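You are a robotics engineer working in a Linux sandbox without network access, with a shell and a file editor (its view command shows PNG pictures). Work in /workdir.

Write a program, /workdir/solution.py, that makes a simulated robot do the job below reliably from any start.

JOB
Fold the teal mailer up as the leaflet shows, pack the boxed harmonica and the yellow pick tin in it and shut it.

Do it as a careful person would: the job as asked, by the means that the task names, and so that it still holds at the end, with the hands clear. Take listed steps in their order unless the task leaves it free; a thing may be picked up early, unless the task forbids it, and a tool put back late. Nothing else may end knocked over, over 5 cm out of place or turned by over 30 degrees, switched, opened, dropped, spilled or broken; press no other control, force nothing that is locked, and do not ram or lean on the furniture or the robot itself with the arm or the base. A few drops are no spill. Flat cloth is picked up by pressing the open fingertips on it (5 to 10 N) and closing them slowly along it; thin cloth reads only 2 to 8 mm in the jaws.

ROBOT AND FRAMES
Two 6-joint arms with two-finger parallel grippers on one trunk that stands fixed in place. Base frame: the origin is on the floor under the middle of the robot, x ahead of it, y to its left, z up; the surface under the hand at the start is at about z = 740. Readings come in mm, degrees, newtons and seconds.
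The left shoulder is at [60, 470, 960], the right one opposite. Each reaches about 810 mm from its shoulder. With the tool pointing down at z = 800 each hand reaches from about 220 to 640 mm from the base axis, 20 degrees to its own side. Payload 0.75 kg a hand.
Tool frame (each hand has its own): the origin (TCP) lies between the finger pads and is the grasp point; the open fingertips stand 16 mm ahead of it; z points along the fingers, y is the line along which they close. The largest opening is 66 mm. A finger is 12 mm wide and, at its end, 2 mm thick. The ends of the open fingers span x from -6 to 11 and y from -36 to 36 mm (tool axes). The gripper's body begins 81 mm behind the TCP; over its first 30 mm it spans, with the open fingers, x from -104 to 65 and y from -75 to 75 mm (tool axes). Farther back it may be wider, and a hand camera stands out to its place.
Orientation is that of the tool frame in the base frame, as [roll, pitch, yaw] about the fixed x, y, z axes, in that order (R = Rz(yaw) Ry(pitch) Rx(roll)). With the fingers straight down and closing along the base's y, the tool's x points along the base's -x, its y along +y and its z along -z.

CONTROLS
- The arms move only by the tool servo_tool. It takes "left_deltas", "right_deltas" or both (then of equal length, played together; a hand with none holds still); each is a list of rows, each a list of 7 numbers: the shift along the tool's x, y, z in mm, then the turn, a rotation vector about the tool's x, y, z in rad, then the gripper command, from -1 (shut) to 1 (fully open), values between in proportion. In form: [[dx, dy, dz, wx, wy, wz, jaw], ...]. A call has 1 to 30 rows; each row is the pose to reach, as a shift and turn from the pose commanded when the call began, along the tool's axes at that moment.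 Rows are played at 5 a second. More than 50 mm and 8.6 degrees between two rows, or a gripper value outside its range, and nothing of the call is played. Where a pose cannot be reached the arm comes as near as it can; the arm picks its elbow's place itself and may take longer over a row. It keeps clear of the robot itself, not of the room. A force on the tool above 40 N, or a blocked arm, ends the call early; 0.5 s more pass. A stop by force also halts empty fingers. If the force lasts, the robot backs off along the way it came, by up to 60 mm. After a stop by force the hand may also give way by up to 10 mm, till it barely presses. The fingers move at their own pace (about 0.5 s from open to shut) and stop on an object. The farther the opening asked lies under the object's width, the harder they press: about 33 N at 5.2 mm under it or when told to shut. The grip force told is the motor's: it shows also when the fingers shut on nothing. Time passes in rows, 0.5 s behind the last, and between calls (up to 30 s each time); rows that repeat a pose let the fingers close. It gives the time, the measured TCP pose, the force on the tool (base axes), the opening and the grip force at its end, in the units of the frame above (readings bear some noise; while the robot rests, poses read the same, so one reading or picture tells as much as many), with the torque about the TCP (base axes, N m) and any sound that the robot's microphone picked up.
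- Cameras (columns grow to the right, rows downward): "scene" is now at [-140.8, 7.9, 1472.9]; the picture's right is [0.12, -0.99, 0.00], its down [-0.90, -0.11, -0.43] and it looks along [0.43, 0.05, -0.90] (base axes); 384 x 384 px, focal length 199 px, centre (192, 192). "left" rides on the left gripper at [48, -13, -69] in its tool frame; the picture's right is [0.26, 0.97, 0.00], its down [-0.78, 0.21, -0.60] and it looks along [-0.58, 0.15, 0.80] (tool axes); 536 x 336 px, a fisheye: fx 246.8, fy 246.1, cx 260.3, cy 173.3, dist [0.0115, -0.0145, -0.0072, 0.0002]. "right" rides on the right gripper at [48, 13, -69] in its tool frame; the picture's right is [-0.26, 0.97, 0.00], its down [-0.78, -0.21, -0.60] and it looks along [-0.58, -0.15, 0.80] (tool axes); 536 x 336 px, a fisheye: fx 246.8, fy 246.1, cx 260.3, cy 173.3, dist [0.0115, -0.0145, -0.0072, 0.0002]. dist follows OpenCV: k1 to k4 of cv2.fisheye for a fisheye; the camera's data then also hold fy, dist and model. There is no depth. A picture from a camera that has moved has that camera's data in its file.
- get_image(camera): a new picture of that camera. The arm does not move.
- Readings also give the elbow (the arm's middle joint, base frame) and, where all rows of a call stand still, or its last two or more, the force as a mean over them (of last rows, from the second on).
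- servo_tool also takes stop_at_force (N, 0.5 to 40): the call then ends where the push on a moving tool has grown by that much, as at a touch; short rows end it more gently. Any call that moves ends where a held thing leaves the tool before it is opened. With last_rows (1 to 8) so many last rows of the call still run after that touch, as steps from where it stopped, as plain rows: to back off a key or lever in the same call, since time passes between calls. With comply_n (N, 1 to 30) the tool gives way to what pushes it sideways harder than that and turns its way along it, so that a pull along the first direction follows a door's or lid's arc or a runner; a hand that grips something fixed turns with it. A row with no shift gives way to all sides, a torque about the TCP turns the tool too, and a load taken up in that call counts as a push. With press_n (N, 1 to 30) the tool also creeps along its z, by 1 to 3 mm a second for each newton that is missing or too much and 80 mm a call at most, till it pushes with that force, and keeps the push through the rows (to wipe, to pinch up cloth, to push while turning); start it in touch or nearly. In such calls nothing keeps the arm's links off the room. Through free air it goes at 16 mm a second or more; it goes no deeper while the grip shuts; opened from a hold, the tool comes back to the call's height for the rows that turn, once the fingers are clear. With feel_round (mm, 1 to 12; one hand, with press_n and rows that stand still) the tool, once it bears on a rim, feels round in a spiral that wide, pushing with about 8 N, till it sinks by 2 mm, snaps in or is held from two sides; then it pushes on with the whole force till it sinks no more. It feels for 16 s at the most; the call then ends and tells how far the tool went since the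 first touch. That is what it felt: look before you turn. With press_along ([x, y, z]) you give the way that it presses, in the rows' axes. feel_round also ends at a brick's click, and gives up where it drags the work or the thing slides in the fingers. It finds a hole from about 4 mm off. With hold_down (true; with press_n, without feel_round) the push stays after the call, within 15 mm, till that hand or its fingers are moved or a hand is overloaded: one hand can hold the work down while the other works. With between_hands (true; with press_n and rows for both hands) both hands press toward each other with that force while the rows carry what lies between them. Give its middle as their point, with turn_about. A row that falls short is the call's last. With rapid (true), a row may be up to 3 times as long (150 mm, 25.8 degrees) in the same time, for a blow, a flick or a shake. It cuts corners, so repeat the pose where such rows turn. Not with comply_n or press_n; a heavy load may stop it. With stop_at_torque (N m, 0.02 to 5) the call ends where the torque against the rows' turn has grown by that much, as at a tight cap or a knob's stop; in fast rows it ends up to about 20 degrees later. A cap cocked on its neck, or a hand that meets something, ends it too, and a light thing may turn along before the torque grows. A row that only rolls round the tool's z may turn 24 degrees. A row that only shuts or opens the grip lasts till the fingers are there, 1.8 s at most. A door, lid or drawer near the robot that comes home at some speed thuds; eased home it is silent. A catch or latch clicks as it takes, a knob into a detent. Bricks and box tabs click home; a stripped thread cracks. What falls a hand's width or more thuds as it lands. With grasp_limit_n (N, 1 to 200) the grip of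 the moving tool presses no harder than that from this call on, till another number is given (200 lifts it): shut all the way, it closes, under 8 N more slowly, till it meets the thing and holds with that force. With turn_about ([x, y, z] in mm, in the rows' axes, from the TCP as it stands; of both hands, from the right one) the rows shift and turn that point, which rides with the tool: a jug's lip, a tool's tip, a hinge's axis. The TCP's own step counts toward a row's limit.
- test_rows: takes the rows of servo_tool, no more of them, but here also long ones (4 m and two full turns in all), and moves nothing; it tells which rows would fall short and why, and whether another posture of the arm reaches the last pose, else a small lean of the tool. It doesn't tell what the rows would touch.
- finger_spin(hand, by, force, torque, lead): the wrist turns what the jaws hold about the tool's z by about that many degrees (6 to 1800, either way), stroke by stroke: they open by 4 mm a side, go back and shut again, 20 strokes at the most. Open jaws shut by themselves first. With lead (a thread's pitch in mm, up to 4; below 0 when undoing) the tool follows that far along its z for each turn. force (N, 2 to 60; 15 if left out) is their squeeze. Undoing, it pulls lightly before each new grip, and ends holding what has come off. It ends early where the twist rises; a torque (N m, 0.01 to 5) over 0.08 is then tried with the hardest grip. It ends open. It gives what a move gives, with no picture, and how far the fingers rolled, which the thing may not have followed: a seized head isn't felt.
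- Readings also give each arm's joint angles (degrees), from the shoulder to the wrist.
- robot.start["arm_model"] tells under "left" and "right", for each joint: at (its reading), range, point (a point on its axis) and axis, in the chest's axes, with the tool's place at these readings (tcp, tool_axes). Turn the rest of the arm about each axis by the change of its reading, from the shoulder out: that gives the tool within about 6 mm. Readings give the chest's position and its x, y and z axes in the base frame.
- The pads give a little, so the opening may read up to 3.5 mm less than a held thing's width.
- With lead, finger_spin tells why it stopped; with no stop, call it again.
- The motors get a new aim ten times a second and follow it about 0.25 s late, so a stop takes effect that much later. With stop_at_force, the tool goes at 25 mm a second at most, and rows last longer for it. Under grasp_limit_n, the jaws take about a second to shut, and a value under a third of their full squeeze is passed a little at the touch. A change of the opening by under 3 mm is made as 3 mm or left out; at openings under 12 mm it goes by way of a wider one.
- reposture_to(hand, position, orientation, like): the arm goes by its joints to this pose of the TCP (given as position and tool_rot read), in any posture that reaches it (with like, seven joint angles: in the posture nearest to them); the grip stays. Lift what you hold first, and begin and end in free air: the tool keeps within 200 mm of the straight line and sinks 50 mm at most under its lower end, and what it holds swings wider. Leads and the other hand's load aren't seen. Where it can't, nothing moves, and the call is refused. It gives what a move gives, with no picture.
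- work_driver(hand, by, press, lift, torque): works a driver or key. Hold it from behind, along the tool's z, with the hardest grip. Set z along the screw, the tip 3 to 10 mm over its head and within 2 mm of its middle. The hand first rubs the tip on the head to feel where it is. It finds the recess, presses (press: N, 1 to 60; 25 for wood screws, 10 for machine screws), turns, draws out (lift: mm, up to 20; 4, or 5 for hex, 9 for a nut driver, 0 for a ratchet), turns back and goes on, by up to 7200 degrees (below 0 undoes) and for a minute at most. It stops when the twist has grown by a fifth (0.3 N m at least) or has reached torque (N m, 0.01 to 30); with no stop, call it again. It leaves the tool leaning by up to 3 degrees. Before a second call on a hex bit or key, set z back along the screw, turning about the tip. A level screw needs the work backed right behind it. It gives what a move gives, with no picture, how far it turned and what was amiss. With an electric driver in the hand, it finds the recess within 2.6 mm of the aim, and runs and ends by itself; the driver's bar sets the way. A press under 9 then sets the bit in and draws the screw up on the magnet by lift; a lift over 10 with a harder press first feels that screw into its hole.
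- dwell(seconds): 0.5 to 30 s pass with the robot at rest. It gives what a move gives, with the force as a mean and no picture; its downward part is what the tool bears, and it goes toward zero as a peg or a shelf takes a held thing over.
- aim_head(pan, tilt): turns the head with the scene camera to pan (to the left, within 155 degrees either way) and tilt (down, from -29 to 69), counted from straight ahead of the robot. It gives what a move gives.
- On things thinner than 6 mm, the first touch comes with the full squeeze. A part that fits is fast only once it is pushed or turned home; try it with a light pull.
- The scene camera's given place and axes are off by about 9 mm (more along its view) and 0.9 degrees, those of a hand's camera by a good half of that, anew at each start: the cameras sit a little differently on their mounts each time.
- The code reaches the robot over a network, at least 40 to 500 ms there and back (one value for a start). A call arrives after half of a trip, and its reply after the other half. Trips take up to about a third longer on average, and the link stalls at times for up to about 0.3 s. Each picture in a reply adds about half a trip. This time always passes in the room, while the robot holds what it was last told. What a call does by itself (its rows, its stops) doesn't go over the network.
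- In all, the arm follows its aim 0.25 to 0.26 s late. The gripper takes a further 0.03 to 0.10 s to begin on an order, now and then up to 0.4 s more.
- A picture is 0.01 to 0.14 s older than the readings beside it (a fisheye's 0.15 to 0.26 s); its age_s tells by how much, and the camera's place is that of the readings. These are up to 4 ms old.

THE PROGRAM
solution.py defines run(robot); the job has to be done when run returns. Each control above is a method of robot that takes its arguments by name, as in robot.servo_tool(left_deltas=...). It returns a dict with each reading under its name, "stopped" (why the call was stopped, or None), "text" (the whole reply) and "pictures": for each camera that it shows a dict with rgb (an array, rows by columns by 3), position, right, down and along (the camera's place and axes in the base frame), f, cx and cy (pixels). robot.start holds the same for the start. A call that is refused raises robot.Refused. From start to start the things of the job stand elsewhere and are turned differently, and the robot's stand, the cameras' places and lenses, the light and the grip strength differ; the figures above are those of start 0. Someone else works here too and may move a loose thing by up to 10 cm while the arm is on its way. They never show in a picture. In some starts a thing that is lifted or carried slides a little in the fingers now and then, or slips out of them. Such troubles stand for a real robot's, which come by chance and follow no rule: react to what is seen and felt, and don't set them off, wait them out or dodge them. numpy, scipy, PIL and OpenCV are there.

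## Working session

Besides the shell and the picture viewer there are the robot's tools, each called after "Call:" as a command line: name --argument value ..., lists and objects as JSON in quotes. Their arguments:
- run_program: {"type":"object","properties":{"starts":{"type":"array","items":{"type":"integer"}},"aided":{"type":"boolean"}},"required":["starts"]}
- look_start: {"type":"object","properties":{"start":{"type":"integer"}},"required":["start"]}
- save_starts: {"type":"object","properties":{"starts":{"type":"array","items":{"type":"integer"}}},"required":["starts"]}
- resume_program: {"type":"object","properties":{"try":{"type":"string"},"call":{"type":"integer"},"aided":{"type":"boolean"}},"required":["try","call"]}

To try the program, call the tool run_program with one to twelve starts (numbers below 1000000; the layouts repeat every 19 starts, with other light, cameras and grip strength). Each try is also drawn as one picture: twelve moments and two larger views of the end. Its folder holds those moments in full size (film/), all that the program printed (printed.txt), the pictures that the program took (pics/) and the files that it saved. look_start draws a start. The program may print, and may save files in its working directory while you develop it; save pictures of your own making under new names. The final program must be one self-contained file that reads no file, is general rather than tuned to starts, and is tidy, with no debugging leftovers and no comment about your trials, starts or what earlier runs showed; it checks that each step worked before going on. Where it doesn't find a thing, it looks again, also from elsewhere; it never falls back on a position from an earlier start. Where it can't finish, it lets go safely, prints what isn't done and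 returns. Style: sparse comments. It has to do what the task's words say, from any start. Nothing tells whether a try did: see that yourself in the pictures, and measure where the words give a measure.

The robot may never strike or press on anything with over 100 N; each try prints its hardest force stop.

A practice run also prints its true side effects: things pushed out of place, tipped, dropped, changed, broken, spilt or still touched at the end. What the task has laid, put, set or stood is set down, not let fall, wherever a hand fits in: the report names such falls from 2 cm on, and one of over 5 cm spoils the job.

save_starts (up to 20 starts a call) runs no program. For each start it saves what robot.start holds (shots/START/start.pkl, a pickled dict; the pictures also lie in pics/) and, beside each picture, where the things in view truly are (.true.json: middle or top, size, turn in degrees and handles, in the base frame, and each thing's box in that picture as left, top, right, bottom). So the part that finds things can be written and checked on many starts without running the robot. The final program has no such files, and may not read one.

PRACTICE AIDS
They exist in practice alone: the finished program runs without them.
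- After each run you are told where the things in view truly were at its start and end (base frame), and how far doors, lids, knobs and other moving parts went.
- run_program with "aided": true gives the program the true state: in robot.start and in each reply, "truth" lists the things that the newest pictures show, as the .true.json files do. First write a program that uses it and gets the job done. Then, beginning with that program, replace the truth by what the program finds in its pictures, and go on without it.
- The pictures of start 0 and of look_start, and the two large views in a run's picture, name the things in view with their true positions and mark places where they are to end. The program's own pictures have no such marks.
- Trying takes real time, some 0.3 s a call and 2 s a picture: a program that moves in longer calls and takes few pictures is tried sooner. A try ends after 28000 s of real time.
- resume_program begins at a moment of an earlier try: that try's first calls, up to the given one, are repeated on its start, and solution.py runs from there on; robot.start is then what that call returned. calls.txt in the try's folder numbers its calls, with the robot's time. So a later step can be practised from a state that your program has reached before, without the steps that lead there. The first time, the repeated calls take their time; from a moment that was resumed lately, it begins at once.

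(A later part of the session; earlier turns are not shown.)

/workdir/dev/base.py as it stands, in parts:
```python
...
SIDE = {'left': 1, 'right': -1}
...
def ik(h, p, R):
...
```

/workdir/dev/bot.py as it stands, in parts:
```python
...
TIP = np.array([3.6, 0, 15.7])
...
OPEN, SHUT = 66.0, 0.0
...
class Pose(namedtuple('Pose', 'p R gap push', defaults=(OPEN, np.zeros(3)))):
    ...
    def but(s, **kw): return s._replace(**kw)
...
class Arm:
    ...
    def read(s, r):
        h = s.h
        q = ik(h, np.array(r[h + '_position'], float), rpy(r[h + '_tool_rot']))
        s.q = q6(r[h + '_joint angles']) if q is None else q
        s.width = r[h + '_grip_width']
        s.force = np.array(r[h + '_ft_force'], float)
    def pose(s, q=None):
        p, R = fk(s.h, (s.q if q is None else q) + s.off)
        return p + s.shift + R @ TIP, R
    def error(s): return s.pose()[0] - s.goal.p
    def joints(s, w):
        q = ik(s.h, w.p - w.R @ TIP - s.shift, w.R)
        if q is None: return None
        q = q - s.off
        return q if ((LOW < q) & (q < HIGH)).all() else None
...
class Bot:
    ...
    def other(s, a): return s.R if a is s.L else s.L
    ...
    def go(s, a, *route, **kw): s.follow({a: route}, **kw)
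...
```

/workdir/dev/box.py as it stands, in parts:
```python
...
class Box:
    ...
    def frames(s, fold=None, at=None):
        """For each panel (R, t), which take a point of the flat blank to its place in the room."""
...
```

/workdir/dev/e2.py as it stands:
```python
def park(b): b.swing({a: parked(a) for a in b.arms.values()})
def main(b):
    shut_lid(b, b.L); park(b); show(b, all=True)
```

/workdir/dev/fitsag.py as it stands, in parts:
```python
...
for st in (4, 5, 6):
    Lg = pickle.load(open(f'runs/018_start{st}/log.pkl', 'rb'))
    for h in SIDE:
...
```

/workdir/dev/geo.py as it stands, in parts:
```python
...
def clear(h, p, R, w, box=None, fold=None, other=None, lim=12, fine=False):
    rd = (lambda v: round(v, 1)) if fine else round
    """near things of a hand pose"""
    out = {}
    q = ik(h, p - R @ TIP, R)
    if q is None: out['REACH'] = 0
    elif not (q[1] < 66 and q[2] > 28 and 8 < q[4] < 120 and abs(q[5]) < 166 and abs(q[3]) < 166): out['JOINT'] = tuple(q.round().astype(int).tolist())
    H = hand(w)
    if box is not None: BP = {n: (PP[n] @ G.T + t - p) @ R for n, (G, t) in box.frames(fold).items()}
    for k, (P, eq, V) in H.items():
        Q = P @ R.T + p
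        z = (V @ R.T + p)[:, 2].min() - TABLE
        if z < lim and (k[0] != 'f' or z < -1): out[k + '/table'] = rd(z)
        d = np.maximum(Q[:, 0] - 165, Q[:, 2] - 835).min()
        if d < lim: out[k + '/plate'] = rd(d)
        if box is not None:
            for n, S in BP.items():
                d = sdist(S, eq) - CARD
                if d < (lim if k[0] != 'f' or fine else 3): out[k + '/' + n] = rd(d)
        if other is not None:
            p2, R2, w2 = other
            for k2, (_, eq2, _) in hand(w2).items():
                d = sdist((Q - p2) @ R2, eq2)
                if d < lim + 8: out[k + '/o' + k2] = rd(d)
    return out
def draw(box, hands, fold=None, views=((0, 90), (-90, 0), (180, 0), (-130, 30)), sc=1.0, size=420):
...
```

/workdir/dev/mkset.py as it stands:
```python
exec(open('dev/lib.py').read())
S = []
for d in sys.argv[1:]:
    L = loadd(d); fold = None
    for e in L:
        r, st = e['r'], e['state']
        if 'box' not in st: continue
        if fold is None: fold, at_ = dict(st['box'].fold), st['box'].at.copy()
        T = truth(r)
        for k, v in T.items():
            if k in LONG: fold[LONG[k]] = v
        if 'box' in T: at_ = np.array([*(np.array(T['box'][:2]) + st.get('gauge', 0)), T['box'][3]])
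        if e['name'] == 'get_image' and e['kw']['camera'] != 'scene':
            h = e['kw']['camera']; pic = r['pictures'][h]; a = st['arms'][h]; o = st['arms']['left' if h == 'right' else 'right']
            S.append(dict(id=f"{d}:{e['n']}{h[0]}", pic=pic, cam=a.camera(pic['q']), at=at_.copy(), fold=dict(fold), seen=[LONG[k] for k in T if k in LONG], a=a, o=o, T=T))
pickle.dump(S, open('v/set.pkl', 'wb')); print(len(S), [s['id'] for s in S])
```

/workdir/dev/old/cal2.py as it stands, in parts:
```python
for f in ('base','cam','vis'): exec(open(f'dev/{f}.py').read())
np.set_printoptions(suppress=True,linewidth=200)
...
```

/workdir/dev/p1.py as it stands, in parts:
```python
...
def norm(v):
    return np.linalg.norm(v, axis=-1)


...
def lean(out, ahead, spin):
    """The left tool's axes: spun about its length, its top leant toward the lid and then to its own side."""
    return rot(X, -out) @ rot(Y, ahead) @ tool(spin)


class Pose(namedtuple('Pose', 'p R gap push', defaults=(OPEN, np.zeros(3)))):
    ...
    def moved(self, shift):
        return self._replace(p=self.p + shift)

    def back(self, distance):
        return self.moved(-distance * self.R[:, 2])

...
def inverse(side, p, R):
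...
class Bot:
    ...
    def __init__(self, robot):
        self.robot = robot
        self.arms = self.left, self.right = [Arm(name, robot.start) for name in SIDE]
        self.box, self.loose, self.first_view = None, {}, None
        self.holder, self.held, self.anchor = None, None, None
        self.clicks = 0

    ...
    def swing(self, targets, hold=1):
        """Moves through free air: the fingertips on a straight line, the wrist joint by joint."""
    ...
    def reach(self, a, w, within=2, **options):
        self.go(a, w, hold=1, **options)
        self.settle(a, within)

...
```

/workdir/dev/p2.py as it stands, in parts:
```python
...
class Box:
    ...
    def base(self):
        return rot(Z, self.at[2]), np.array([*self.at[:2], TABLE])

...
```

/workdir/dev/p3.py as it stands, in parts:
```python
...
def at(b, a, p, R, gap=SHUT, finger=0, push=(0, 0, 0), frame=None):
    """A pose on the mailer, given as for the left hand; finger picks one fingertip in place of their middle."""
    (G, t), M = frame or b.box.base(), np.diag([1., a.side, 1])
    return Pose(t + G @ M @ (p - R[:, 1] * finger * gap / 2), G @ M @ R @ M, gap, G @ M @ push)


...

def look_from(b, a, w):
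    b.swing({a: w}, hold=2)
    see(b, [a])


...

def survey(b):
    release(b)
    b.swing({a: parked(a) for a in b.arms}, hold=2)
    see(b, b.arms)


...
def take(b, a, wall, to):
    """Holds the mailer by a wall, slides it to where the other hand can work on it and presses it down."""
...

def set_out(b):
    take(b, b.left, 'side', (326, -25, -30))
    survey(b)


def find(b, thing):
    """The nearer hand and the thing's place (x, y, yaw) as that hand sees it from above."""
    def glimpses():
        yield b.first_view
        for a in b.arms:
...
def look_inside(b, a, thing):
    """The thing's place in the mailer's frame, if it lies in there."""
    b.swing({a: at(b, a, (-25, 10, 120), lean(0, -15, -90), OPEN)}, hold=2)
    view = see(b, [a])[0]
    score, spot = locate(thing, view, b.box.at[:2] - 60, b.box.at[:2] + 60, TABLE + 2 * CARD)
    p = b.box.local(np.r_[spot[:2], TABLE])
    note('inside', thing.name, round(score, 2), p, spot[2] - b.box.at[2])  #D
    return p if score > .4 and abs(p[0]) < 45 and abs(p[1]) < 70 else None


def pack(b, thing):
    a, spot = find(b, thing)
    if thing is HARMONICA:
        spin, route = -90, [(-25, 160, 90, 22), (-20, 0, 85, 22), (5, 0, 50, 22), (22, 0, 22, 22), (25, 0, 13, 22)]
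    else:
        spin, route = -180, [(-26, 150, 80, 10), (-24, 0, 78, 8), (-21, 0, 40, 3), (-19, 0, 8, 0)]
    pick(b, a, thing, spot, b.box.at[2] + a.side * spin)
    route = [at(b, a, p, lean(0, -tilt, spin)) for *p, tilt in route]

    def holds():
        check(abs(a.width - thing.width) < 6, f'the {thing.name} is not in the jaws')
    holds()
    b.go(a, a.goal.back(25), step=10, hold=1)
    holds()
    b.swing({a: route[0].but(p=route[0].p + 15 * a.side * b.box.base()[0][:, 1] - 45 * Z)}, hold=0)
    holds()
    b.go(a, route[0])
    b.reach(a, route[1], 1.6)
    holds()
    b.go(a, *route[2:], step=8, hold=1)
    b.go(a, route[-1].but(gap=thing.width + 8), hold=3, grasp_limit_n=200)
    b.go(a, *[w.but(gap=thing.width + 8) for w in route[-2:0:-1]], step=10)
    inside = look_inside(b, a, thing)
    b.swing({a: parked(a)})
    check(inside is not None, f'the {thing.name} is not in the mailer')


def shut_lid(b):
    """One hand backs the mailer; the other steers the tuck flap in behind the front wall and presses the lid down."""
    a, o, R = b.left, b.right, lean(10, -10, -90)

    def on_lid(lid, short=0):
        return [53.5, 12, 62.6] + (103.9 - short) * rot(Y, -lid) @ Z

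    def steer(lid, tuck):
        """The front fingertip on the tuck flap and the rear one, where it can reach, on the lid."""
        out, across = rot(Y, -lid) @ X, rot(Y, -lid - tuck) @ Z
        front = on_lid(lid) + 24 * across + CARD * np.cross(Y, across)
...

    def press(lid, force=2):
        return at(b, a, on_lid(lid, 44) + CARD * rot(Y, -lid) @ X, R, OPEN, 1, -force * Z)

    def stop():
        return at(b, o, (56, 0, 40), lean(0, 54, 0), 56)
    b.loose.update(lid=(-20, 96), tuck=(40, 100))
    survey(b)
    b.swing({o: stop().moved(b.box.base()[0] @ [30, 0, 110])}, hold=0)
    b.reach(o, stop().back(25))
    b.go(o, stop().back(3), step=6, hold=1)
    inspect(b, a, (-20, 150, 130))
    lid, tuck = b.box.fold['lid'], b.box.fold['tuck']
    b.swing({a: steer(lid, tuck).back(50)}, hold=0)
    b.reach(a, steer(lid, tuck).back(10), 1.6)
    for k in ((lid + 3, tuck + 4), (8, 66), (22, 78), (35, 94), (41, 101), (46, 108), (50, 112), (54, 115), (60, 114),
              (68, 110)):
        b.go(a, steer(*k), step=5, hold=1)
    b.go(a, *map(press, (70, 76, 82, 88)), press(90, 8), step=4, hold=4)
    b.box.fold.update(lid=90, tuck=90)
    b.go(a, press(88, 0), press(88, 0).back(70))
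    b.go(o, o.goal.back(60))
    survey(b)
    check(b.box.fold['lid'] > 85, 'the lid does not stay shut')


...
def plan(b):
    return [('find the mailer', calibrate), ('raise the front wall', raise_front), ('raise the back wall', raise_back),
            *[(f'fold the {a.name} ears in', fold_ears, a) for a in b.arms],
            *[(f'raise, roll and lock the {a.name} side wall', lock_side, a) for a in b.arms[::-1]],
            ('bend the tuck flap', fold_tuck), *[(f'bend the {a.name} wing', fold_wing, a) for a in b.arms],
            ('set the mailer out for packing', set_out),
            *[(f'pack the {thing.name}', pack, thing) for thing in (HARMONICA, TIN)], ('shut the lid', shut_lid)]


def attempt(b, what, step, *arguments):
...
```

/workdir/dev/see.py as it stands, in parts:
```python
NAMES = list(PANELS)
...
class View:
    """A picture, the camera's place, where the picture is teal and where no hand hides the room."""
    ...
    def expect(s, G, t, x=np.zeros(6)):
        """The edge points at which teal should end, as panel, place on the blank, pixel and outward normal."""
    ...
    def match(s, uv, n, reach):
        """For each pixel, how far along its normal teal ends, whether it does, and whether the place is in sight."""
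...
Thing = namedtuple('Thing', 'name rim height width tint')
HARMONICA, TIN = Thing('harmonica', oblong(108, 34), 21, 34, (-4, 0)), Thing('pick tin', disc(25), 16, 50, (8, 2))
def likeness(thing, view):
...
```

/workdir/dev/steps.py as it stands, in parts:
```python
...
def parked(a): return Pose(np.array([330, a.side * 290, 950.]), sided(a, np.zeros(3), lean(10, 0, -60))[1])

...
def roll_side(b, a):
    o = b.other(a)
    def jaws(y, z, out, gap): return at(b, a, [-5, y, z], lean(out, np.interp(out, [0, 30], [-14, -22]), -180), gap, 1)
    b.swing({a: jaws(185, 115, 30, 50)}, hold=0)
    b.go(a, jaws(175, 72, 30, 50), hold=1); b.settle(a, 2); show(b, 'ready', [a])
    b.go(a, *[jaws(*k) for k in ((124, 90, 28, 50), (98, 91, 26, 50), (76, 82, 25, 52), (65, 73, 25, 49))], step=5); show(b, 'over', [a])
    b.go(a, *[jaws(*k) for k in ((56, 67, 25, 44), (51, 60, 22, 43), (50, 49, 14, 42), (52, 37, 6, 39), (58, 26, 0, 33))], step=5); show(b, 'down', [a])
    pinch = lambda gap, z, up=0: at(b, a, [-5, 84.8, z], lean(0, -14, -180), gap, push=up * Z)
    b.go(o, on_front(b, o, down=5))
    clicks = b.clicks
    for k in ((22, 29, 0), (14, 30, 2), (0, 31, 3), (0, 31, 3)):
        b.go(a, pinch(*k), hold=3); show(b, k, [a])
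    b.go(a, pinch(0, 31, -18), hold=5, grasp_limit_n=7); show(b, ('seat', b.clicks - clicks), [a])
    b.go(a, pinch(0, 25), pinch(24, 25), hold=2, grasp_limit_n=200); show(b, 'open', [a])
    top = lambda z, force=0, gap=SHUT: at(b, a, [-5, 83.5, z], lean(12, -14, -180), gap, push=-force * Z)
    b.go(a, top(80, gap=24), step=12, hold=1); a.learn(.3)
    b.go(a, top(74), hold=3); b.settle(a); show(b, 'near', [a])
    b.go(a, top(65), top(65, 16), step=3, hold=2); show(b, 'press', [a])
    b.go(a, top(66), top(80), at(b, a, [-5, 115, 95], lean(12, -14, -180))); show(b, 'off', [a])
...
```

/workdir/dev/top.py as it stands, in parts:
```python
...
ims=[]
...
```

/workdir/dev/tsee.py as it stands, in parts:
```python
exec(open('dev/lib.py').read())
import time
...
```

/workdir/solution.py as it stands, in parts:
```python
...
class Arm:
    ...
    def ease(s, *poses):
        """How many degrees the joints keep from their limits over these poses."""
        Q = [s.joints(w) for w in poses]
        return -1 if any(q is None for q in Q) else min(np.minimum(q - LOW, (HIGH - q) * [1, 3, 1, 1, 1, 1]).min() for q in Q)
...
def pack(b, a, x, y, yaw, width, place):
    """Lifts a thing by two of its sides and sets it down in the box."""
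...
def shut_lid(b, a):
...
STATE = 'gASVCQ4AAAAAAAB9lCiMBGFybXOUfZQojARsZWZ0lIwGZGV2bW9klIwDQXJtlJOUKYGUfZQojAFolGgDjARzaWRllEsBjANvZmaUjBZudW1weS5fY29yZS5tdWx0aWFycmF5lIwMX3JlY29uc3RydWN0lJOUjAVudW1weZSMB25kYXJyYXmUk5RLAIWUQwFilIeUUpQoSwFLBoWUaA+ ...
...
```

```bash
cd /workdir && cd dev && rm base.py bot.py box.py cal.py cam.py see.py steps.py vis.py e1.py e2.py fitsag.py top.py && mv mkset.py old/ && cp dry.py opt.py tsee.py harness.py lib.py mk.py geo.py old/ && echo "p1 p2 p3" > parts && cat > harness.py <<'EOF'

import base64, copy, pickle, sys, types, io, time, traceback
np.set_printoptions(suppress=True, linewidth=220, precision=1)
LOG, TRACE, STATES, SHOWN = [], [], {}, {}
SHORT = {'front wall': 'F', 'back wall': 'B', 'lid': 'lid', 'tuck flap': 'tuck'}
LONG = {'F': 'front', 'B': 'back', 'lid': 'lid', 'tuck': 'tuck'}
for _s in SIDE:
    for _n, _m, _k in (('front ear', 'front ear', 'fe'), ('back ear', 'back ear', 'be'), ('outer wall', 'outer', 'o'), ('wall top', 'top', 't'), ('inner wall', 'inner', 'i'), ('lid wing', 'wing', 'w')):
        SHORT[f'{_s} {_n}'] = _s[0].upper() + _k; LONG[_s[0].upper() + _k] = f'{_s} {_m}'
SN = {v: k for k, v in LONG.items()}
def truth(r):
    T = {}
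    for t in r.get('truth') or []:
        n = t['name'].replace('teal mailer ', '')
        if n in SHORT: T[SHORT[n]] = t['now']
        elif n == 'teal mailer': T['box'] = (*t['centre'][:2], t['yaw'] + 90, t['centre'][2] - 741, t['tilt'])
        elif n[:6] in ('boxed ', 'yellow'): T['harm' if n[0] == 'b' else 'tin'] = (*t['centre'], t['yaw'], t.get('tilt', 0))
    return T
def fmt(v, sep=','): return sep.join(str(int(x)) for x in np.round(np.atleast_1d(v)))
def note(*a): TRACE.append('   # ' + ' '.join(map(str, a)))
def seen(b, box, views, far, found, sought):
    T = getattr(b, 'T', {})
    note('see', len(views), f'far{far} {found}/{sought}', fmt(box.at), 'jump', fmt(box.at - b.box.at), ('err ' + fmt(box.at - T['box'][:3])) if 'box' in T else '',
         *[f'{SN[k]}={box.fold[k]:.0f}' + (f'({T[SN[k]]:.0f})' if SN[k] in T else '') for k in b.loose])
    LOG.append(dict(n=b.n, name='see', prior=copy.deepcopy(b.box), box=box, loose=dict(b.loose), far=far, found=found, sought=sought, T=dict(T),
                    views=[(v.pic, v.c, v.R) for v in views], hands=[a.pose() for a in b.arms]))
def state(b): return {k: v for k, v in b.__dict__.items() if k != 'robot'}
_plain_call = Bot.call
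def _call(s, name, **kw):
    s.n = getattr(s, 'n', 0) + 1
    s.flush()
    r = _plain_call(s, name, **kw)
    f = sys._getframe(1)
    while f.f_code.co_name in ('play', 'swing', 'follow', 'go', 'reach', 'picture', 'view', 'both', '<listcomp>', 'look_from', 'see', 'inspect'): f = f.f_back
    s.T = {**getattr(s, 'T', {}), **truth(r)}
    LOG.append(dict(n=s.n, name=name, kw=kw, r=r, state=copy.deepcopy({k: v for k, v in state(s).items() if k != 'first_view'})))
    T = {k: v for k, v in s.T.items() if np.abs(np.subtract(v, SHOWN.get(k, 0))).max() > .9}
    SHOWN.update(T)
    line = f'{s.n} {f.f_code.co_name}:{f.f_lineno}'
    if name == 'get_image': line += ' pic ' + kw['camera']
    else:
        for a in s.arms:
            if a.name + '_deltas' in kw:
                a.read(r); G, t = s.box.base() if s.box else (np.eye(3), 0 * Z)
                line += f' {a.name[0]}{len(kw[a.name + "_deltas"])}:{fmt((a.pose().p - t) @ G)}' + (f' e{fmt(a.error() @ G)}' if len(kw[a.name + '_deltas']) < 30 else '') + f' w{a.width:.1f}'
    extra = [l for l in r['text'].split('\n') if not l.startswith(('time_s', 'left_', 'right_', 'chest', 'head', 'left joints', 'right joints', 'taken'))]
    TRACE.append(line + ''.join(f' {k}={fmt(v, "/")}' for k, v in sorted(T.items())) + (f' TEXT {extra}' if extra else ''))
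    return r
def _flush(s):
    if TRACE and __name__ != '__main__': open('trace.txt', 'a').write('\n'.join(TRACE) + '\n'); TRACE.clear()
Bot.call, Bot.flush = _call, _flush
_m = types.ModuleType('devmod'); sys.modules['devmod'] = _m
for _n in ('Arm', 'Box', 'Pose', 'View'): globals()[_n].__module__ = 'devmod'; setattr(_m, _n, globals()[_n])
def resume(robot):
    b = Bot.__new__(Bot)
    b.__dict__.update(pickle.loads(base64.b64decode(STATE)))
    b.robot = robot
    if 'left_position' in robot.start:
        for a in b.arms: a.read(robot.start)
    return b
_plain_retreat = retreat
def retreat(b):
    note('TROUBLE', sys.exc_info()[1]); print(' at call', b.n); _plain_retreat(b)
LAST = 99
def main(b):
    steps = plan(b)
    for b.step in range(getattr(b, 'step', 0), min(len(steps), LAST + 1)):
        STATES[b.step] = getattr(b, 'n', 0), pickle.dumps(state(b))
        TRACE.append(f'== {b.step} {steps[b.step][0]} (after call {STATES[b.step][0]})')
        if not attempt(b, *steps[b.step]): print('GAVE UP', b.step); return
    print('END')
def run(robot):
    b = resume(robot) if STATE else Bot(robot)
    try: main(b)
    except Exception: print(traceback.format_exc()[-700:])
    finally:
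        b.flush(); pickle.dump(LOG, open('log.pkl', 'wb')); pickle.dump(STATES, open('states.pkl', 'wb'))
EOF
cat > mk.py <<'EOF'
# mk.py [-r run step | -c run call] [-l last] [-e extra.py] | final
import sys, pickle, base64, glob
argv = sys.argv[1:]
src = ''.join(open(f'dev/{f}.py').read() for f in open('dev/parts').read().split())
if argv == ['final']:
    src = ''.join(l for l in src.splitlines(True) if not l.rstrip().endswith('#D'))
else:
    src += open('dev/harness.py').read(); raw = b''
    def opt(k, n=1): return argv[argv.index(k) + 1:argv.index(k) + 1 + n] if k in argv else None
    if opt('-r') or opt('-c'):
        exec(open('dev/lib.py').read())
        r, k = opt('-r', 2) or opt('-c', 2); d = rundir(r); S = pickle.load(open(d + '/states.pkl', 'rb'))
        if opt('-r'): n, raw = S[int(k)]
        else:
            n = int(k); e = [e for e in load(r) if e['n'] == n and 'state' in e][0]
            raw = pickle.dumps(dict(e['state'], first_view=pickle.loads(S[max(S)][1])['first_view']))
        print('resume', d, 'call', n)
    src += f'\nSTATE = {base64.b64encode(raw).decode()!r}\n'
    if opt('-l'): src += f'LAST = {opt("-l")[0]}\n'
    if opt('-e'): src += open(opt('-e')[0]).read()
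compile(src, 'solution.py', 'exec'); open('solution.py', 'w').write(src)
EOF
cat > lib.py <<'EOF'
import glob
exec(compile(''.join(open(f'dev/{f}.py').read() for f in open('dev/parts').read().split() + ['harness']), 'src', 'exec'))
def rundir(r): return sorted(glob.glob(f'runs/{int(r):03d}_*' if str(r).isdigit() else f'runs/{r}*'))[0]
def load(r): return pickle.load(open(rundir(r) + '/log.pkl', 'rb'))
def sees(r): return [e for e in load(r) if e['name'] == 'see']
def views_of(e): return [View(*v, e['hands']) for v in e['views']]
def overlay(v, box, tag=''):
    im = v.pic['rgb'][..., ::-1].copy(); im[v.known < .5] = im[v.known < .5] * .6 + [40, 0, 40]
    k, P, uv, n = v.expect(*box.frames()); off, found, known = v.match(uv, n, 3)
    for p, f, kn in zip(uv, found, known): cv2.circle(im, tuple(np.round(p).astype(int).tolist()), 1, (0, 255, 0) if f else (0, 0, 255) if kn else (200, 200, 200), -1)
    cv2.putText(im, tag, (5, 15), 0, .5, (255, 255, 255)); return im
def sheet(ims, out='v/a.png', cols=2):
    while len(ims) % cols: ims.append(0 * ims[0])
    cv2.imwrite(out, np.vstack([np.hstack(ims[i:i + cols]) for i in range(0, len(ims), cols)]))
exec(open('dev/geo.py').read())
EOF
python3 - <<'EOF'
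s=open('geo.py').read()
s=s.replace("q = ik(h, p - R @ TIP, R)","q = inverse(SIDE[h], p - R @ TIP, R)").replace("for n, (G, t) in box.frames(fold).items()","for n, G, t in zip(NAMES, *box.frames(fold))")
open('geo.py','w').write(s)
EOF
rm tsee.py
cat > dry.py <<'EOF'
# dry.py 'code' : runs steps without the robot and reports what comes near
exec(open('dev/lib.py').read())
class Fake: start = pickle.load(open('shots/4/start.pkl', 'rb'))
b = Bot(Fake); b.n = 0; b.box = Box((334, 8, 9))
ROWS = []; LIM = 6; FING = False; SEEN = {}; QUIET = False
def play(s, paths, **kw):
    s.n += 1; near = {}
    n = len(next(iter(paths.values())))
    for i in range(n):
        for a, path in paths.items():
            q, w = path[i]
            if abs(q - a.aim).max() > 25: near['JUMP'] = round(abs(q - a.aim).max())
            a.aim = a.q = q; a.goal = w; a.width = max(w.gap, getattr(s, 'thick', 3))
        if QUIET or i % 3 and i != n - 1: continue
        for a in paths:
            o = s.other(a).goal
            for k, v in clear(a.name, *a.goal[:3], s.box, None, o[:3], lim=LIM).items():
                if k == 'JOINT': near[k] = v
                elif FING or k[0] != 'f' or '/o' in k or 'plate' in k: near[a.name[0] + ':' + k] = min(v, near.get(a.name[0] + ':' + k, 99))
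    if kw.get('grasp_limit_n') == 7: s.clicks += 2
    ROWS.append((copy.deepcopy(s.box), [a.goal[:3] for a in s.arms]))
    f = sys._getframe(1)
    while f.f_code.co_name in ('play', 'swing', 'follow', 'go', 'reach', 'both', 'look_from', 'inspect'): f = f.f_back
    if near: print(s.n, f'{f.f_code.co_name}:{f.f_lineno}', ''.join(a.name[0] for a in paths), n, near)
Bot.play = play
def see(b, arms):
    f = sys._getframe(1)
    if f.f_code.co_name == 'pry': b.box.fold[f.f_locals['name']] += 11
    return [None]
def locate(thing, view, *a):
    b.thick = thing.width
    return 1, np.array([*b.box.at] if len(a) > 2 else SPOTS[thing.name], float)
SPOTS = {'harmonica': (400, 360, 30), 'pick tin': (335, -280, 0)}
Bot.view = lambda s, a=None: None
def pic(*ns, **kw): cv2.imwrite('v/d.png', np.vstack([draw(ROWS[n - 1][0], ROWS[n - 1][1], **kw) for n in ns]))
def put(a, w): a.goal = w; a.aim = a.q = a.joints(w)
for a in b.arms: put(a, parked(a))
Arm.error = lambda s: np.zeros(3)
def steps(lo, hi):
    global QUIET
    for i, (what, f, *args) in enumerate(plan(b)):
        if 0 < i <= hi:
            QUIET = i < lo; b.thick = 3
            if not QUIET: print('==', i, what)
            f(b, *args)
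exec(sys.argv[1])
EOF
cd .. && time python3 dev/dry.py 'steps(1,13)' 2>&1 | cut -c1-220 | tail -70
```

```text
== 1 raise the front wall
16 raise_front:1044 r 28 {'r:f-/ocam': 4}
17 raise_front:1045 r 61 {'r:f-/ocam': 7, 'r:f-/of-': 9, 'r:f-/orail': 14}
18 raise_front:1046 r 17 {'r:f-/of-': 11}
== 2 raise the back wall
== 3 fold the left ears in
== 4 fold the right ears in
== 5 raise, roll and lock the right side wall
101 take:951 l 15 {'l:rail/left wing': -13, 'l:rail/lid': 4}
115 roll_side:1181 r 36 {'r:rail/right inner': 5}
122 roll_side:1194 r 6 {'r:rail/omount': 12}
== 6 raise, roll and lock the left side wall
135 take:951 r 18 {'r:rail/right wing': -14}
149 roll_side:1181 l 36 {'l:rail/left inner': 5}
156 roll_side:1194 l 6 {'l:rail/omount': 12}
== 7 bend the tuck flap
== 8 bend the left wing
182 turn_wing:1263 l 30 {'l:rail/omount': 13}
183 turn_wing:1264 l 11 {'l:rail/omount': 13}
== 9 bend the right wing
== 10 set the mailer out for packing
== 11 pack the harmonica
== 12 pack the pick tin
== 13 shut the lid
256 shut_lid:1412 r 5 {'JOINT': (33, 67, 44, 47, 98, 58)}
257 shut_lid:1413 r 5 {'JOINT': (35, 66, 48, 47, 94, 56)}
Traceback (most recent call last):
  File "/workdir/dev/dry.py", line 46, in <module>
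    exec(sys.argv[1])
    ~~~~^^^^^^^^^^^^^
  File "<string>", line 1, in <module>
  File "/workdir/dev/dry.py", line 45, in steps
    f(b, *args)
    ~^^^^^^^^^^
  File "src", line 1424, in shut_lid
  File "src", line 334, in go
  File "src", line 330, in follow
Trouble: a path is out of reach
real	0m8.961s
user	0m8.796s
sys	0m0.109s
```

```bash
cd /workdir && cat > /tmp/t.py <<'EOF'
QUIET=True
steps(99,10); QUIET=True
import copy
box0=copy.deepcopy(b.box)
W={}
def fol(s, routes, **k):
    f = sys._getframe(1)
    while f.f_code.co_name in ('play', 'swing', 'follow', 'go', 'reach', 'both', 'look_from', 'inspect'): f = f.f_back
    for a, r in routes.items():
        for w in (r if isinstance(r,(list,)) or not isinstance(r,Pose) else [r]):
            key=f'{f.f_code.co_name}:{f.f_lineno}{a.name[0]}'; W[key]=min(W.get(key,99),a.ease(w)); a.goal=w; a.width=max(w.gap,b.thick)
Bot.follow=fol; Bot.swing=fol
for x in (300,315,330):
  for y in (-25,-5,15):
    for yaw in (-30,-15):
        b.box=copy.deepcopy(box0); b.box.at=np.array([x,y,yaw],float); W.clear()
        pack(b,HARMONICA); pack(b,TIN); shut_lid(b)
        print(x,y,yaw,[(k,round(v)) for k,v in sorted(W.items(),key=lambda t:t[1])[:4]])
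EOF
python3 dev/dry.py "$(cat /tmp/t.py)"; python3 dev/mk.py; sed -n '1405,1430p' solution.py | cut -c1-80 | cat -n | sed 's/^ *//' | head -0
```

```text
300 -25 -30 [('pack:1377l', 18), ('shut_lid:1424r', 18), ('shut_lid:1412r', 21), ('shut_lid:1416l', 22)]
300 -25 -15 [('shut_lid:1411r', -99), ('shut_lid:1412r', -99), ('shut_lid:1413r', -99), ('shut_lid:1424r', -99)]
300 -5 -30 [('shut_lid:1424r', 8), ('shut_lid:1412r', 13), ('shut_lid:1413r', 13), ('pack:1377l', 16)]
300 -5 -15 [('shut_lid:1411r', -99), ('shut_lid:1412r', -99), ('shut_lid:1413r', -99), ('shut_lid:1424r', -99)]
300 15 -30 [('shut_lid:1424r', -99), ('shut_lid:1412r', 1), ('shut_lid:1413r', 3), ('pack:1377l', 14)]
300 15 -15 [('shut_lid:1411r', -99), ('shut_lid:1412r', -99), ('shut_lid:1413r', -99), ('shut_lid:1424r', -99)]
315 -25 -30 [('shut_lid:1424r', 6), ('shut_lid:1412r', 12), ('shut_lid:1413r', 13), ('shut_lid:1416l', 16)]
315 -25 -15 [('shut_lid:1411r', -99), ('shut_lid:1412r', -99), ('shut_lid:1413r', -99), ('shut_lid:1424r', -99)]
315 -5 -30 [('shut_lid:1424r', -99), ('shut_lid:1412r', 1), ('shut_lid:1413r', 3), ('shut_lid:1411r', 16)]
315 -5 -15 [('shut_lid:1411r', -99), ('shut_lid:1412r', -99), ('shut_lid:1413r', -99), ('shut_lid:1424r', -99)]
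315 15 -30 [('shut_lid:1412r', -99), ('shut_lid:1413r', -99), ('shut_lid:1424r', -99), ('shut_lid:1411r', 4)]
315 15 -15 [('shut_lid:1411r', -99), ('shut_lid:1412r', -99), ('shut_lid:1413r', -99), ('shut_lid:1424r', -99)]
330 -25 -30 [('shut_lid:1424r', -99), ('shut_lid:1412r', 0), ('shut_lid:1413r', 3), ('shut_lid:1416l', 9)]
330 -25 -15 [('shut_lid:1411r', -99), ('shut_lid:1412r', -99), ('shut_lid:1413r', -99), ('shut_lid:1424r', -99)]
330 -5 -30 [('shut_lid:1412r', -99), ('shut_lid:1413r', -99), ('shut_lid:1424r', -99), ('shut_lid:1411r', 3)]
330 -5 -15 [('shut_lid:1411r', -99), ('shut_lid:1412r', -99), ('shut_lid:1413r', -99), ('shut_lid:1424r', -99)]
330 15 -30 [('shut_lid:1411r', -99), ('shut_lid:1412r', -99), ('shut_lid:1413r', -99), ('shut_lid:1424r', -99)]
330 15 -15 [('shut_lid:1411r', -99), ('shut_lid:1412r', -99), ('shut_lid:1413r', -99), ('shut_lid:1424r', -99)]
```

```bash
cd /workdir && sed -i 's/for x in (300,315,330)/for x in (305,315)/; s/for y in (-25,-5,15)/for y in (-55,-40)/; s/for yaw in (-30,-15)/for yaw in (-32,-27)/' /tmp/t.py && python3 dev/dry.py "$(cat /tmp/t.py)"
```

```text
305 -55 -32 [('shut_lid:1416l', -99), ('shut_lid:1417l', -99), ('shut_lid:1420l', 7), ('pack:1377l', 22)]
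305 -55 -27 [('shut_lid:1416l', -99), ('shut_lid:1417l', 3), ('shut_lid:1420l', 12), ('shut_lid:1424r', 17)]
305 -40 -32 [('shut_lid:1416l', 8), ('shut_lid:1417l', 12), ('shut_lid:1420l', 19), ('pack:1377l', 20)]
305 -40 -27 [('shut_lid:1424r', 10), ('shut_lid:1416l', 13), ('shut_lid:1412r', 16), ('shut_lid:1417l', 16)]
315 -55 -32 [('shut_lid:1416l', -99), ('shut_lid:1417l', -99), ('shut_lid:1420l', -99), ('pack:1377l', 22)]
315 -55 -27 [('shut_lid:1416l', -99), ('shut_lid:1417l', -99), ('shut_lid:1420l', 6), ('shut_lid:1424r', 9)]
315 -40 -32 [('shut_lid:1416l', 1), ('shut_lid:1417l', 7), ('shut_lid:1420l', 15), ('pack:1377l', 20)]
315 -40 -27 [('shut_lid:1424r', 0), ('shut_lid:1416l', 7), ('shut_lid:1412r', 9), ('shut_lid:1413r', 11)]
```

```bash
cd /workdir && python3 - <<'EOF'
s=open('dev/p3.py').read()
s=s.replace('''def set_out(b):
    take(b, b.left, 'side', (326, -25, -30))
    survey(b)
''','''def set_out(b):
    """Leaves the mailer where both hands reach into it and round it."""
    goal = np.array([305, -32, -30])
    for more in range(3):
        if norm((goal - b.box.at) * [1, 1, 2.5]) < 12 + 3 * more and not b.holder:
            return
        take(b, b.left, 'side', goal)
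        survey(b)
''')
s=s.replace('''            ('set the mailer out for packing', set_out),
''','')
s=s.replace('''def pack(b, thing):
    a, spot = find(b, thing)
''','''def pack(b, thing):
    set_out(b)
    a, spot = find(b, thing)
''')
s=s.replace('''        spin, route = -90, [(-25, 160, 90, 22), (-20, 0, 85, 22), (5, 0, 50, 22), (22, 0, 22, 22), (25, 0, 13, 22)]
    else:
        spin, route = -180, [(-26, 150, 80, 10), (-24, 0, 78, 8), (-21, 0, 40, 3), (-19, 0, 8, 0)]
''','''        spin, route = -90, [(-15, 185, 32, 10), (-25, 160, 90, 22), (-20, 0, 85, 22), (5, 0, 50, 22), (22, 0, 22, 22),
                            (25, 0, 13, 22)]
    else:
        spin, route = -180, [(10, 185, 30, 0), (-20, 135, 80, 8), (-24, 0, 78, 8), (-21, 0, 40, 3), (-19, 0, 8, 0)]
''')
s=s.replace('''    b.swing({a: route[0].but(p=route[0].p + 15 * a.side * b.box.base()[0][:, 1] - 45 * Z)}, hold=0)
    holds()
    b.go(a, route[0])
    b.reach(a, route[1], 1.6)
    holds()
    b.go(a, *route[2:], step=8, hold=1)
''','''    b.swing({a: route[0]}, hold=0)
    holds()
    b.go(a, route[1])
    b.reach(a, route[2], 1.6)
    holds()
    b.go(a, *route[3:], step=8, hold=1)
''').replace("route[-2:0:-1]","route[-2:1:-1]")
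s=s.replace('''    survey(b)
    b.swing({o: stop()''','''    survey(b)
    set_out(b)
    b.swing({o: stop()''')
s=s.replace("    b.go(o, o.goal.back(60))\n","    b.swing({o: o.goal.back(50)}, hold=0) if o.ease(o.goal.back(50)) > 0 else b.go(o, o.goal.moved(50 * Z))\n")
s=s.replace("    b.swing({o: o.goal.back(50)}, hold=0) if o.ease(o.goal.back(50)) > 0 else b.go(o, o.goal.moved(50 * Z))\n","    b.go(o, o.goal.moved(b.box.base()[0] @ [15, -15, 50]))\n")
s=s.replace("a, o, R = b.left, b.right, lean(10, -10, -90)","a, o, R = b.left, b.right, lean(14, -10, -90)")
open('dev/p3.py','w').write(s)
EOF
python3 dev/dry.py 'FING=True; LIM=8; steps(10,13)' 2>&1 | cut -c1-220 | tail -40; python3 dev/mk.py
```

```text
== 10 pack the harmonica
220 take:951 l 19 {'l:f+/front': -6, 'l:f+/left front ear': -2, 'l:f+/left outer': 1, 'l:f+/left top': -5, 'l:f+/left inner': -5, 'l:f-/front': -7, 'l:f-/left front ear': -6, 'l:f-/left outer': -7, 'l:f-/left top': -6, '
221 take:954 l 3 {'l:f+/front': -3, 'l:f+/left front ear': -1, 'l:f+/left outer': 2, 'l:f+/left top': -3, 'l:f+/left inner': -4, 'l:f-/front': 1, 'l:f-/left front ear': -1, 'l:f-/left outer': -4, 'l:f-/left top': -3, 'l:
222 release:899 l 3 {'l:f+/front': -3, 'l:f+/left front ear': -1, 'l:f+/left outer': 2, 'l:f+/left top': -3, 'l:f+/left inner': -4, 'l:f-/front': 1, 'l:f-/left front ear': -1, 'l:f-/left outer': -4, 'l:f-/left top': -3, 
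223 release:900 l 2 {'l:f+/front': -3}
224 release:901 l 5 {'l:f+/front': 2}
236 pack:1390 l 4 {'l:f-/base': 2, 'l:f-/front': 3}
== 11 pack the pick tin
253 pack:1393 r 13 {'r:f-/tuck': -6, 'r:f-/right wing': -2}
== 12 shut the lid
255 shut_lid:1419 r 25 {'r:f+/lid': 0, 'r:f+/tuck': 2, 'r:f-/lid': 0}
257 shut_lid:1421 r 5 {'r:f+/back': -1, 'r:f-/back': -1, 'r:cam/lid': 6}
260 shut_lid:1425 l 3 {'l:f-/tuck': -4}
261 shut_lid:1428 l 4 {'l:f-/tuck': -1, 'l:f+/tuck': 1}
262 shut_lid:1428 l 7 {'l:f+/tuck': -4}
263 shut_lid:1428 l 8 {'l:f+/tuck': -1}
267 shut_lid:1428 l 3 {'l:rail/tuck': 7}
268 shut_lid:1428 l 3 {'l:rail/tuck': 6}
269 shut_lid:1428 l 3 {'l:rail/tuck': 7}
272 shut_lid:1431 l 5 {'l:f+/lid': -1}
273 shut_lid:1432 r 3 {'r:f+/back': 0, 'r:f+/lid': 0, 'r:f-/back': 0, 'r:f-/lid': 0}
```

```bash
cd /workdir && python3 - <<'EOF'
s=open('dev/p3.py').read()
s=s.replace('''    view = see(b, [a])[0]
    score, spot = locate(''','''    view = see(b, [a])[0]
    b.go(a, at(b, a, (-25, 140, 120), lean(0, -15, -90), OPEN))
    score, spot = locate(''')
s=s.replace('''    def stop():
        return at(b, o, (56, 0, 40), lean(0, 54, 0), 56)
''','''    def stop(x, y, z):
        return at(b, o, (x, y, z), lean(0, 54, 0), 56)
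''')
s=s.replace('''    b.swing({o: stop().moved(b.box.base()[0] @ [30, 0, 110])}, hold=0)
    b.reach(o, stop().back(25))
    b.go(o, stop().back(3), step=6, hold=1)
''','''    b.swing({o: stop(90, 140, 70)}, hold=0)
    b.reach(o, stop(74, 0, 48))
    b.go(o, stop(58, 0, 42), step=6, hold=1)
''')
s=s.replace("    b.go(o, o.goal.moved(b.box.base()[0] @ [15, -15, 50]))\n","    b.go(o, stop(76, 0, 52), stop(90, 140, 90))\n")
open('dev/p3.py','w').write(s)
EOF
python3 dev/dry.py 'FING=True; LIM=8; steps(11,13)' 2>&1 | cut -c1-220 | tail -40; python3 dev/mk.py
```

```text
== 11 pack the pick tin
== 12 shut the lid
259 shut_lid:1422 r 4 {'r:f+/back': -2, 'r:f-/back': -1, 'r:cam/lid': 6}
262 shut_lid:1426 l 3 {'l:f-/tuck': -4}
263 shut_lid:1429 l 4 {'l:f-/tuck': -1, 'l:f+/tuck': 1}
264 shut_lid:1429 l 7 {'l:f+/tuck': -4}
265 shut_lid:1429 l 8 {'l:f+/tuck': -1}
269 shut_lid:1429 l 3 {'l:rail/tuck': 7}
270 shut_lid:1429 l 3 {'l:rail/tuck': 6}
271 shut_lid:1429 l 3 {'l:rail/tuck': 7}
274 shut_lid:1432 l 5 {'l:f+/lid': -1}
```

Call:
run_program --starts '[4,10]' --aided true

```text
start 4: the program ran to its end; ended at 395 s after 180 calls; force stops 0; side effects: none; picture: runs/054_start4/film.png
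truly, at the start (base frame, mm): teal mailer middle [334.0, 8.0, 741.0], turned -81.0 degrees; boxed harmonica middle [427.0, 414.0, 750.0], turned -150.0 degrees; teal mailer inside top [338.0, 9.0, 743.0], turned -81.0 degrees; yellow pick tin middle [335.0, -280.0, 748.0], turned -90.0 degrees; teal mailer right front ear middle [269.0, -111.0, 741.0], turned to -0.0 degrees (shut 90.0, open 0.0); teal mailer left inner wall middle [306.0, 192.0, 741.0], turned to 0.0 degrees (shut 90.0, open 0.0); teal mailer left wall top middle [311.0, 160.0, 741.0], turned to 0.0 degrees (shut 90.0, open 0.0); teal mailer front wall middle [252.0, -4.0, 741.0], turned to 0.0 degrees (shut 90.0, open 0.0); teal mailer right outer wall middle [352.0, -109.0, 741.0], turned to -0.0 degrees (shut 90.0, open 0.0); teal mailer left back ear middle [399.0, 128.0, 741.0], turned to 0.0 degrees (shut 90.0, open 0.0); teal mailer left outer wall middle [316.0, 126.0, 741.0], turned to -0.0 degrees (shut 90.0, open 0.0); teal mailer right wall top middle [358.0, -143.0, 741.0], turned to 0.0 degrees (shut 90.0, open 0.0); teal mailer right inner wall middle [363.0, -176.0, 741.0], turned to 0.0 degrees (shut 90.0, open 0.0); teal mailer left lid wing middle [484.0, 132.0, 741.0], turned to 0.0 degrees (shut 90.0, open 0.0); teal mailer right back ear middle [432.0, -86.0, 741.0], turned to 0.0 degrees (shut 90.0, open 0.0); teal mailer left front ear middle [236.0, 103.0, 741.0], turned to -0.0 degrees (shut 90.0, open 0.0)
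truly, at the end (base frame, mm): teal mailer middle [334.0, -24.0, 741.0], turned -47.0 degrees; boxed harmonica middle [427.0, 414.0, 750.0], turned -150.0 degrees; teal mailer inside top [336.0, -21.0, 743.0], turned -47.0 degrees; yellow pick tin middle [335.0, -280.0, 748.0], turned -90.0 degrees; teal mailer right front ear middle [362.0, -144.0, 770.0], turned to -14.4 degrees (shut 90.0, open 0.0); teal mailer left lid wing middle [388.0, 163.0, 742.0], turned to 0.0 degrees (shut 90.0, open 0.0); teal mailer left back ear middle [320.0, 112.0, 742.0], turned to 0.1 degrees (shut 90.0, open 0.0); teal mailer right inner wall middle [460.0, -160.0, 742.0], turned to -0.0 degrees (shut 90.0, open 0.0); teal mailer right wall top middle [438.0, -135.0, 742.0], turned to -0.0 degrees (shut 90.0, open 0.0); teal mailer right outer wall middle [415.0, -111.0, 742.0], turned to 0.0 degrees (shut 90.0, open 0.0); teal mailer front wall middle [293.0, -61.0, 772.0], turned to 86.8 degrees (shut 90.0, open 0.0); teal mailer left inner wall middle [207.0, 113.0, 742.0], turned to 0.0 degrees (shut 90.0, open 0.0); teal mailer left wall top middle [229.0, 88.0, 742.0], turned to 0.0 degrees (shut 90.0, open 0.0); teal mailer tuck flap middle [513.0, 143.0, 742.0], turned to 0.0 degrees (shut 90.0, open 0.0); teal mailer lid middle [455.0, 90.0, 741.0], turned to -0.0 degrees (shut 90.0, open 0.0); teal mailer left outer wall middle [252.0, 64.0, 742.0], turned to 0.0 degrees (shut 90.0, open 0.0)
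truly, parts that move: teal mailer right front ear turns from 90 (shut) to 0 (open) degrees: -0 at the start, -31.4 to -0 on the way, -14.4 at the end; teal mailer left inner wall turns from 90 (shut) to 0 (open) degrees: 0 at the start, 0 to 0 on the way, 0 at the end; teal mailer left wall top turns from 90 (shut) to 0 (open) degrees: 0 at the start, 0 to 0 on the way, 0 at the end; teal mailer front wall turns from 90 (shut) to 0 (open) degrees: 0 at the start, 0 to 147.8 on the way, 86.8 at the end; teal mailer right outer wall turns from 90 (shut) to 0 (open) degrees: -0 at the start, -0 to -0 on the way, 0 at the end; teal mailer left back ear turns from 90 (shut) to 0 (open) degrees: 0 at the start, 0 to 0.1 on the way, 0.1 at the end; teal mailer left outer wall turns from 90 (shut) to 0 (open) degrees: -0 at the start, -0 to 0.1 on the way, 0 at the end; teal mailer right wall top turns from 90 (shut) to 0 (open) degrees: 0 at the start, 0 to 0 on the way, -0 at the end
Trying to raise the front wall: the front wall does not stay up
 at call 70
Trying to raise the front wall: the front wall does not stay up
 at call 103
Trying to raise the front wall: the mailer does not look as it should
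 at call 125
Trying to raise the front wall: the mailer does not look as it should
 at call 146
Trying to raise the front wall: the mailer does not look as it should
 at call 168
GAVE UP 1

start 10: the program ran to its end; ended at 1347 s after 581 calls; force stops 0; side effects: none; picture: runs/054_start10/film.png
truly, at the start (base frame, mm): teal mailer middle [326.0, 67.0, 741.0], turned -118.0 degrees; boxed harmonica middle [436.0, 355.0, 750.0], turned -21.0 degrees; teal mailer inside top [330.0, 66.0, 743.0], turned -118.0 degrees; yellow pick tin middle [335.0, -280.0, 748.0], turned -90.0 degrees; teal mailer right back ear middle [347.0, -67.0, 741.0], turned to 0.0 degrees (shut 90.0, open 0.0); teal mailer right outer wall middle [270.0, -37.0, 741.0], turned to -0.0 degrees (shut 90.0, open 0.0); teal mailer right lid wing middle [426.0, -99.0, 741.0], turned to 0.0 degrees (shut 90.0, open 0.0); teal mailer right wall top middle [254.0, -67.0, 741.0], turned to 0.0 degrees (shut 90.0, open 0.0); teal mailer right inner wall middle [238.0, -96.0, 741.0], turned to 0.0 degrees (shut 90.0, open 0.0); teal mailer back wall middle [400.0, 28.0, 741.0], turned to -0.0 degrees (shut 90.0, open 0.0); teal mailer lid middle [473.0, -11.0, 741.0], turned to -0.0 degrees (shut 90.0, open 0.0); teal mailer right front ear middle [202.0, 11.0, 741.0], turned to -0.0 degrees (shut 90.0, open 0.0); teal mailer tuck flap middle [542.0, -49.0, 741.0], turned to -0.0 degrees (shut 90.0, open 0.0); teal mailer front wall middle [252.0, 107.0, 741.0], turned to 0.0 degrees (shut 90.0, open 0.0); teal mailer left front ear middle [305.0, 202.0, 741.0], turned to -0.0 degrees (shut 90.0, open 0.0); teal mailer left outer wall middle [382.0, 172.0, 741.0],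 turned to -0.0 degrees (shut 90.0, open 0.0)
truly, at the end (base frame, mm): teal mailer middle [373.0, 6.0, 741.0], turned -99.0 degrees; boxed harmonica middle [436.0, 355.0, 750.0], turned -21.0 degrees; teal mailer inside top [377.0, 5.0, 743.0], turned -99.0 degrees; yellow pick tin middle [335.0, -280.0, 748.0], turned -90.0 degrees; teal mailer right lid wing middle [417.0, -102.0, 854.0], turned to 0.2 degrees (shut 90.0, open 0.0); teal mailer left lid wing middle [421.0, 74.0, 857.0], turned to 95.2 degrees (shut 90.0, open 0.0); teal mailer left wall top middle [385.0, 90.0, 802.0], turned to 93.5 degrees (shut 90.0, open 0.0); teal mailer right wall top middle [360.0, -79.0, 802.0], turned to 91.5 degrees (shut 90.0, open 0.0); teal mailer left outer wall middle [386.0, 93.0, 772.0], turned to 89.6 degrees (shut 90.0, open 0.0); teal mailer right outer wall middle [359.0, -82.0, 772.0], turned to 89.5 degrees (shut 90.0, open 0.0); teal mailer left inner wall middle [385.0, 86.0, 772.0], turned to 85.8 degrees (shut 90.0, open 0.0); teal mailer right inner wall middle [360.0, -75.0, 772.0], turned to 87.9 degrees (shut 90.0, open 0.0); teal mailer tuck flap middle [418.0, -1.0, 923.0], turned to 54.7 degrees (shut 90.0, open 0.0); teal mailer lid middle [432.0, -4.0, 854.0], turned to -5.8 degrees (shut 90.0, open 0.0); teal mailer front wall middle [320.0, 14.0, 772.0], turned to 89.7 degrees (shut 90.0, open 0.0); orange t-shirt middle [565.0, -461.0, 776.0], its own corners (two of the hem, then the upper outer ends) [[579.0, -539.0, 745.0], [562.0, -468.0, 745.0], [658.0, -401.0, 745.0], [495.0, -524.0, 745.0]], the middle of its top edge [579.0, -375.0, 749.0], 21% lying open
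truly, parts that move: teal mailer right back ear turns from 90 (shut) to 0 (open) degrees: 0 at the start, -30.9 to 151 on the way, 89.5 at the end; teal mailer right outer wall turns from 90 (shut) to 0 (open) degrees: -0 at the start, -0 to 90.6 on the way, 89.5 at the end; teal mailer right lid wing turns from 90 (shut) to 0 (open) degrees: 0 at the start, 0 to 0.2 on the way, 0.2 at the end; teal mailer right wall top turns from 90 (shut) to 0 (open) degrees: 0 at the start, 0 to 92.6 on the way, 91.5 at the end; teal mailer right inner wall turns from 90 (shut) to 0 (open) degrees: 0 at the start, 0 to 104.8 on the way, 87.9 at the end; teal mailer back wall turns from 90 (shut) to 0 (open) degrees: -0 at the start, -0 to 145.5 on the way, 89.4 at the end; teal mailer lid turns from 90 (shut) to 0 (open) degrees: -0 at the start, -16.6 to 0.1 on the way, -5.8 at the end; teal mailer right front ear turns from 90 (shut) to 0 (open) degrees: -0 at the start, -30.8 to 161.7 on the way, 89.5 at the end
Trying to fold the right ears in: an ear does not stay in
 at call 217
Trying to fold the right ears in: an ear does not stay in
 at call 283
Trying to bend the left wing: the wing does not stay in
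 at call 489
Trying to bend the left wing: the mailer does not look as it should
 at call 509
Trying to bend the left wing: the mailer does not look as it should
 at call 529
Trying to bend the left wing: the mailer does not look as it should
 at call 549
Trying to bend the left wing: the mailer does not look as it should
 at call 569
GAVE UP 8
```

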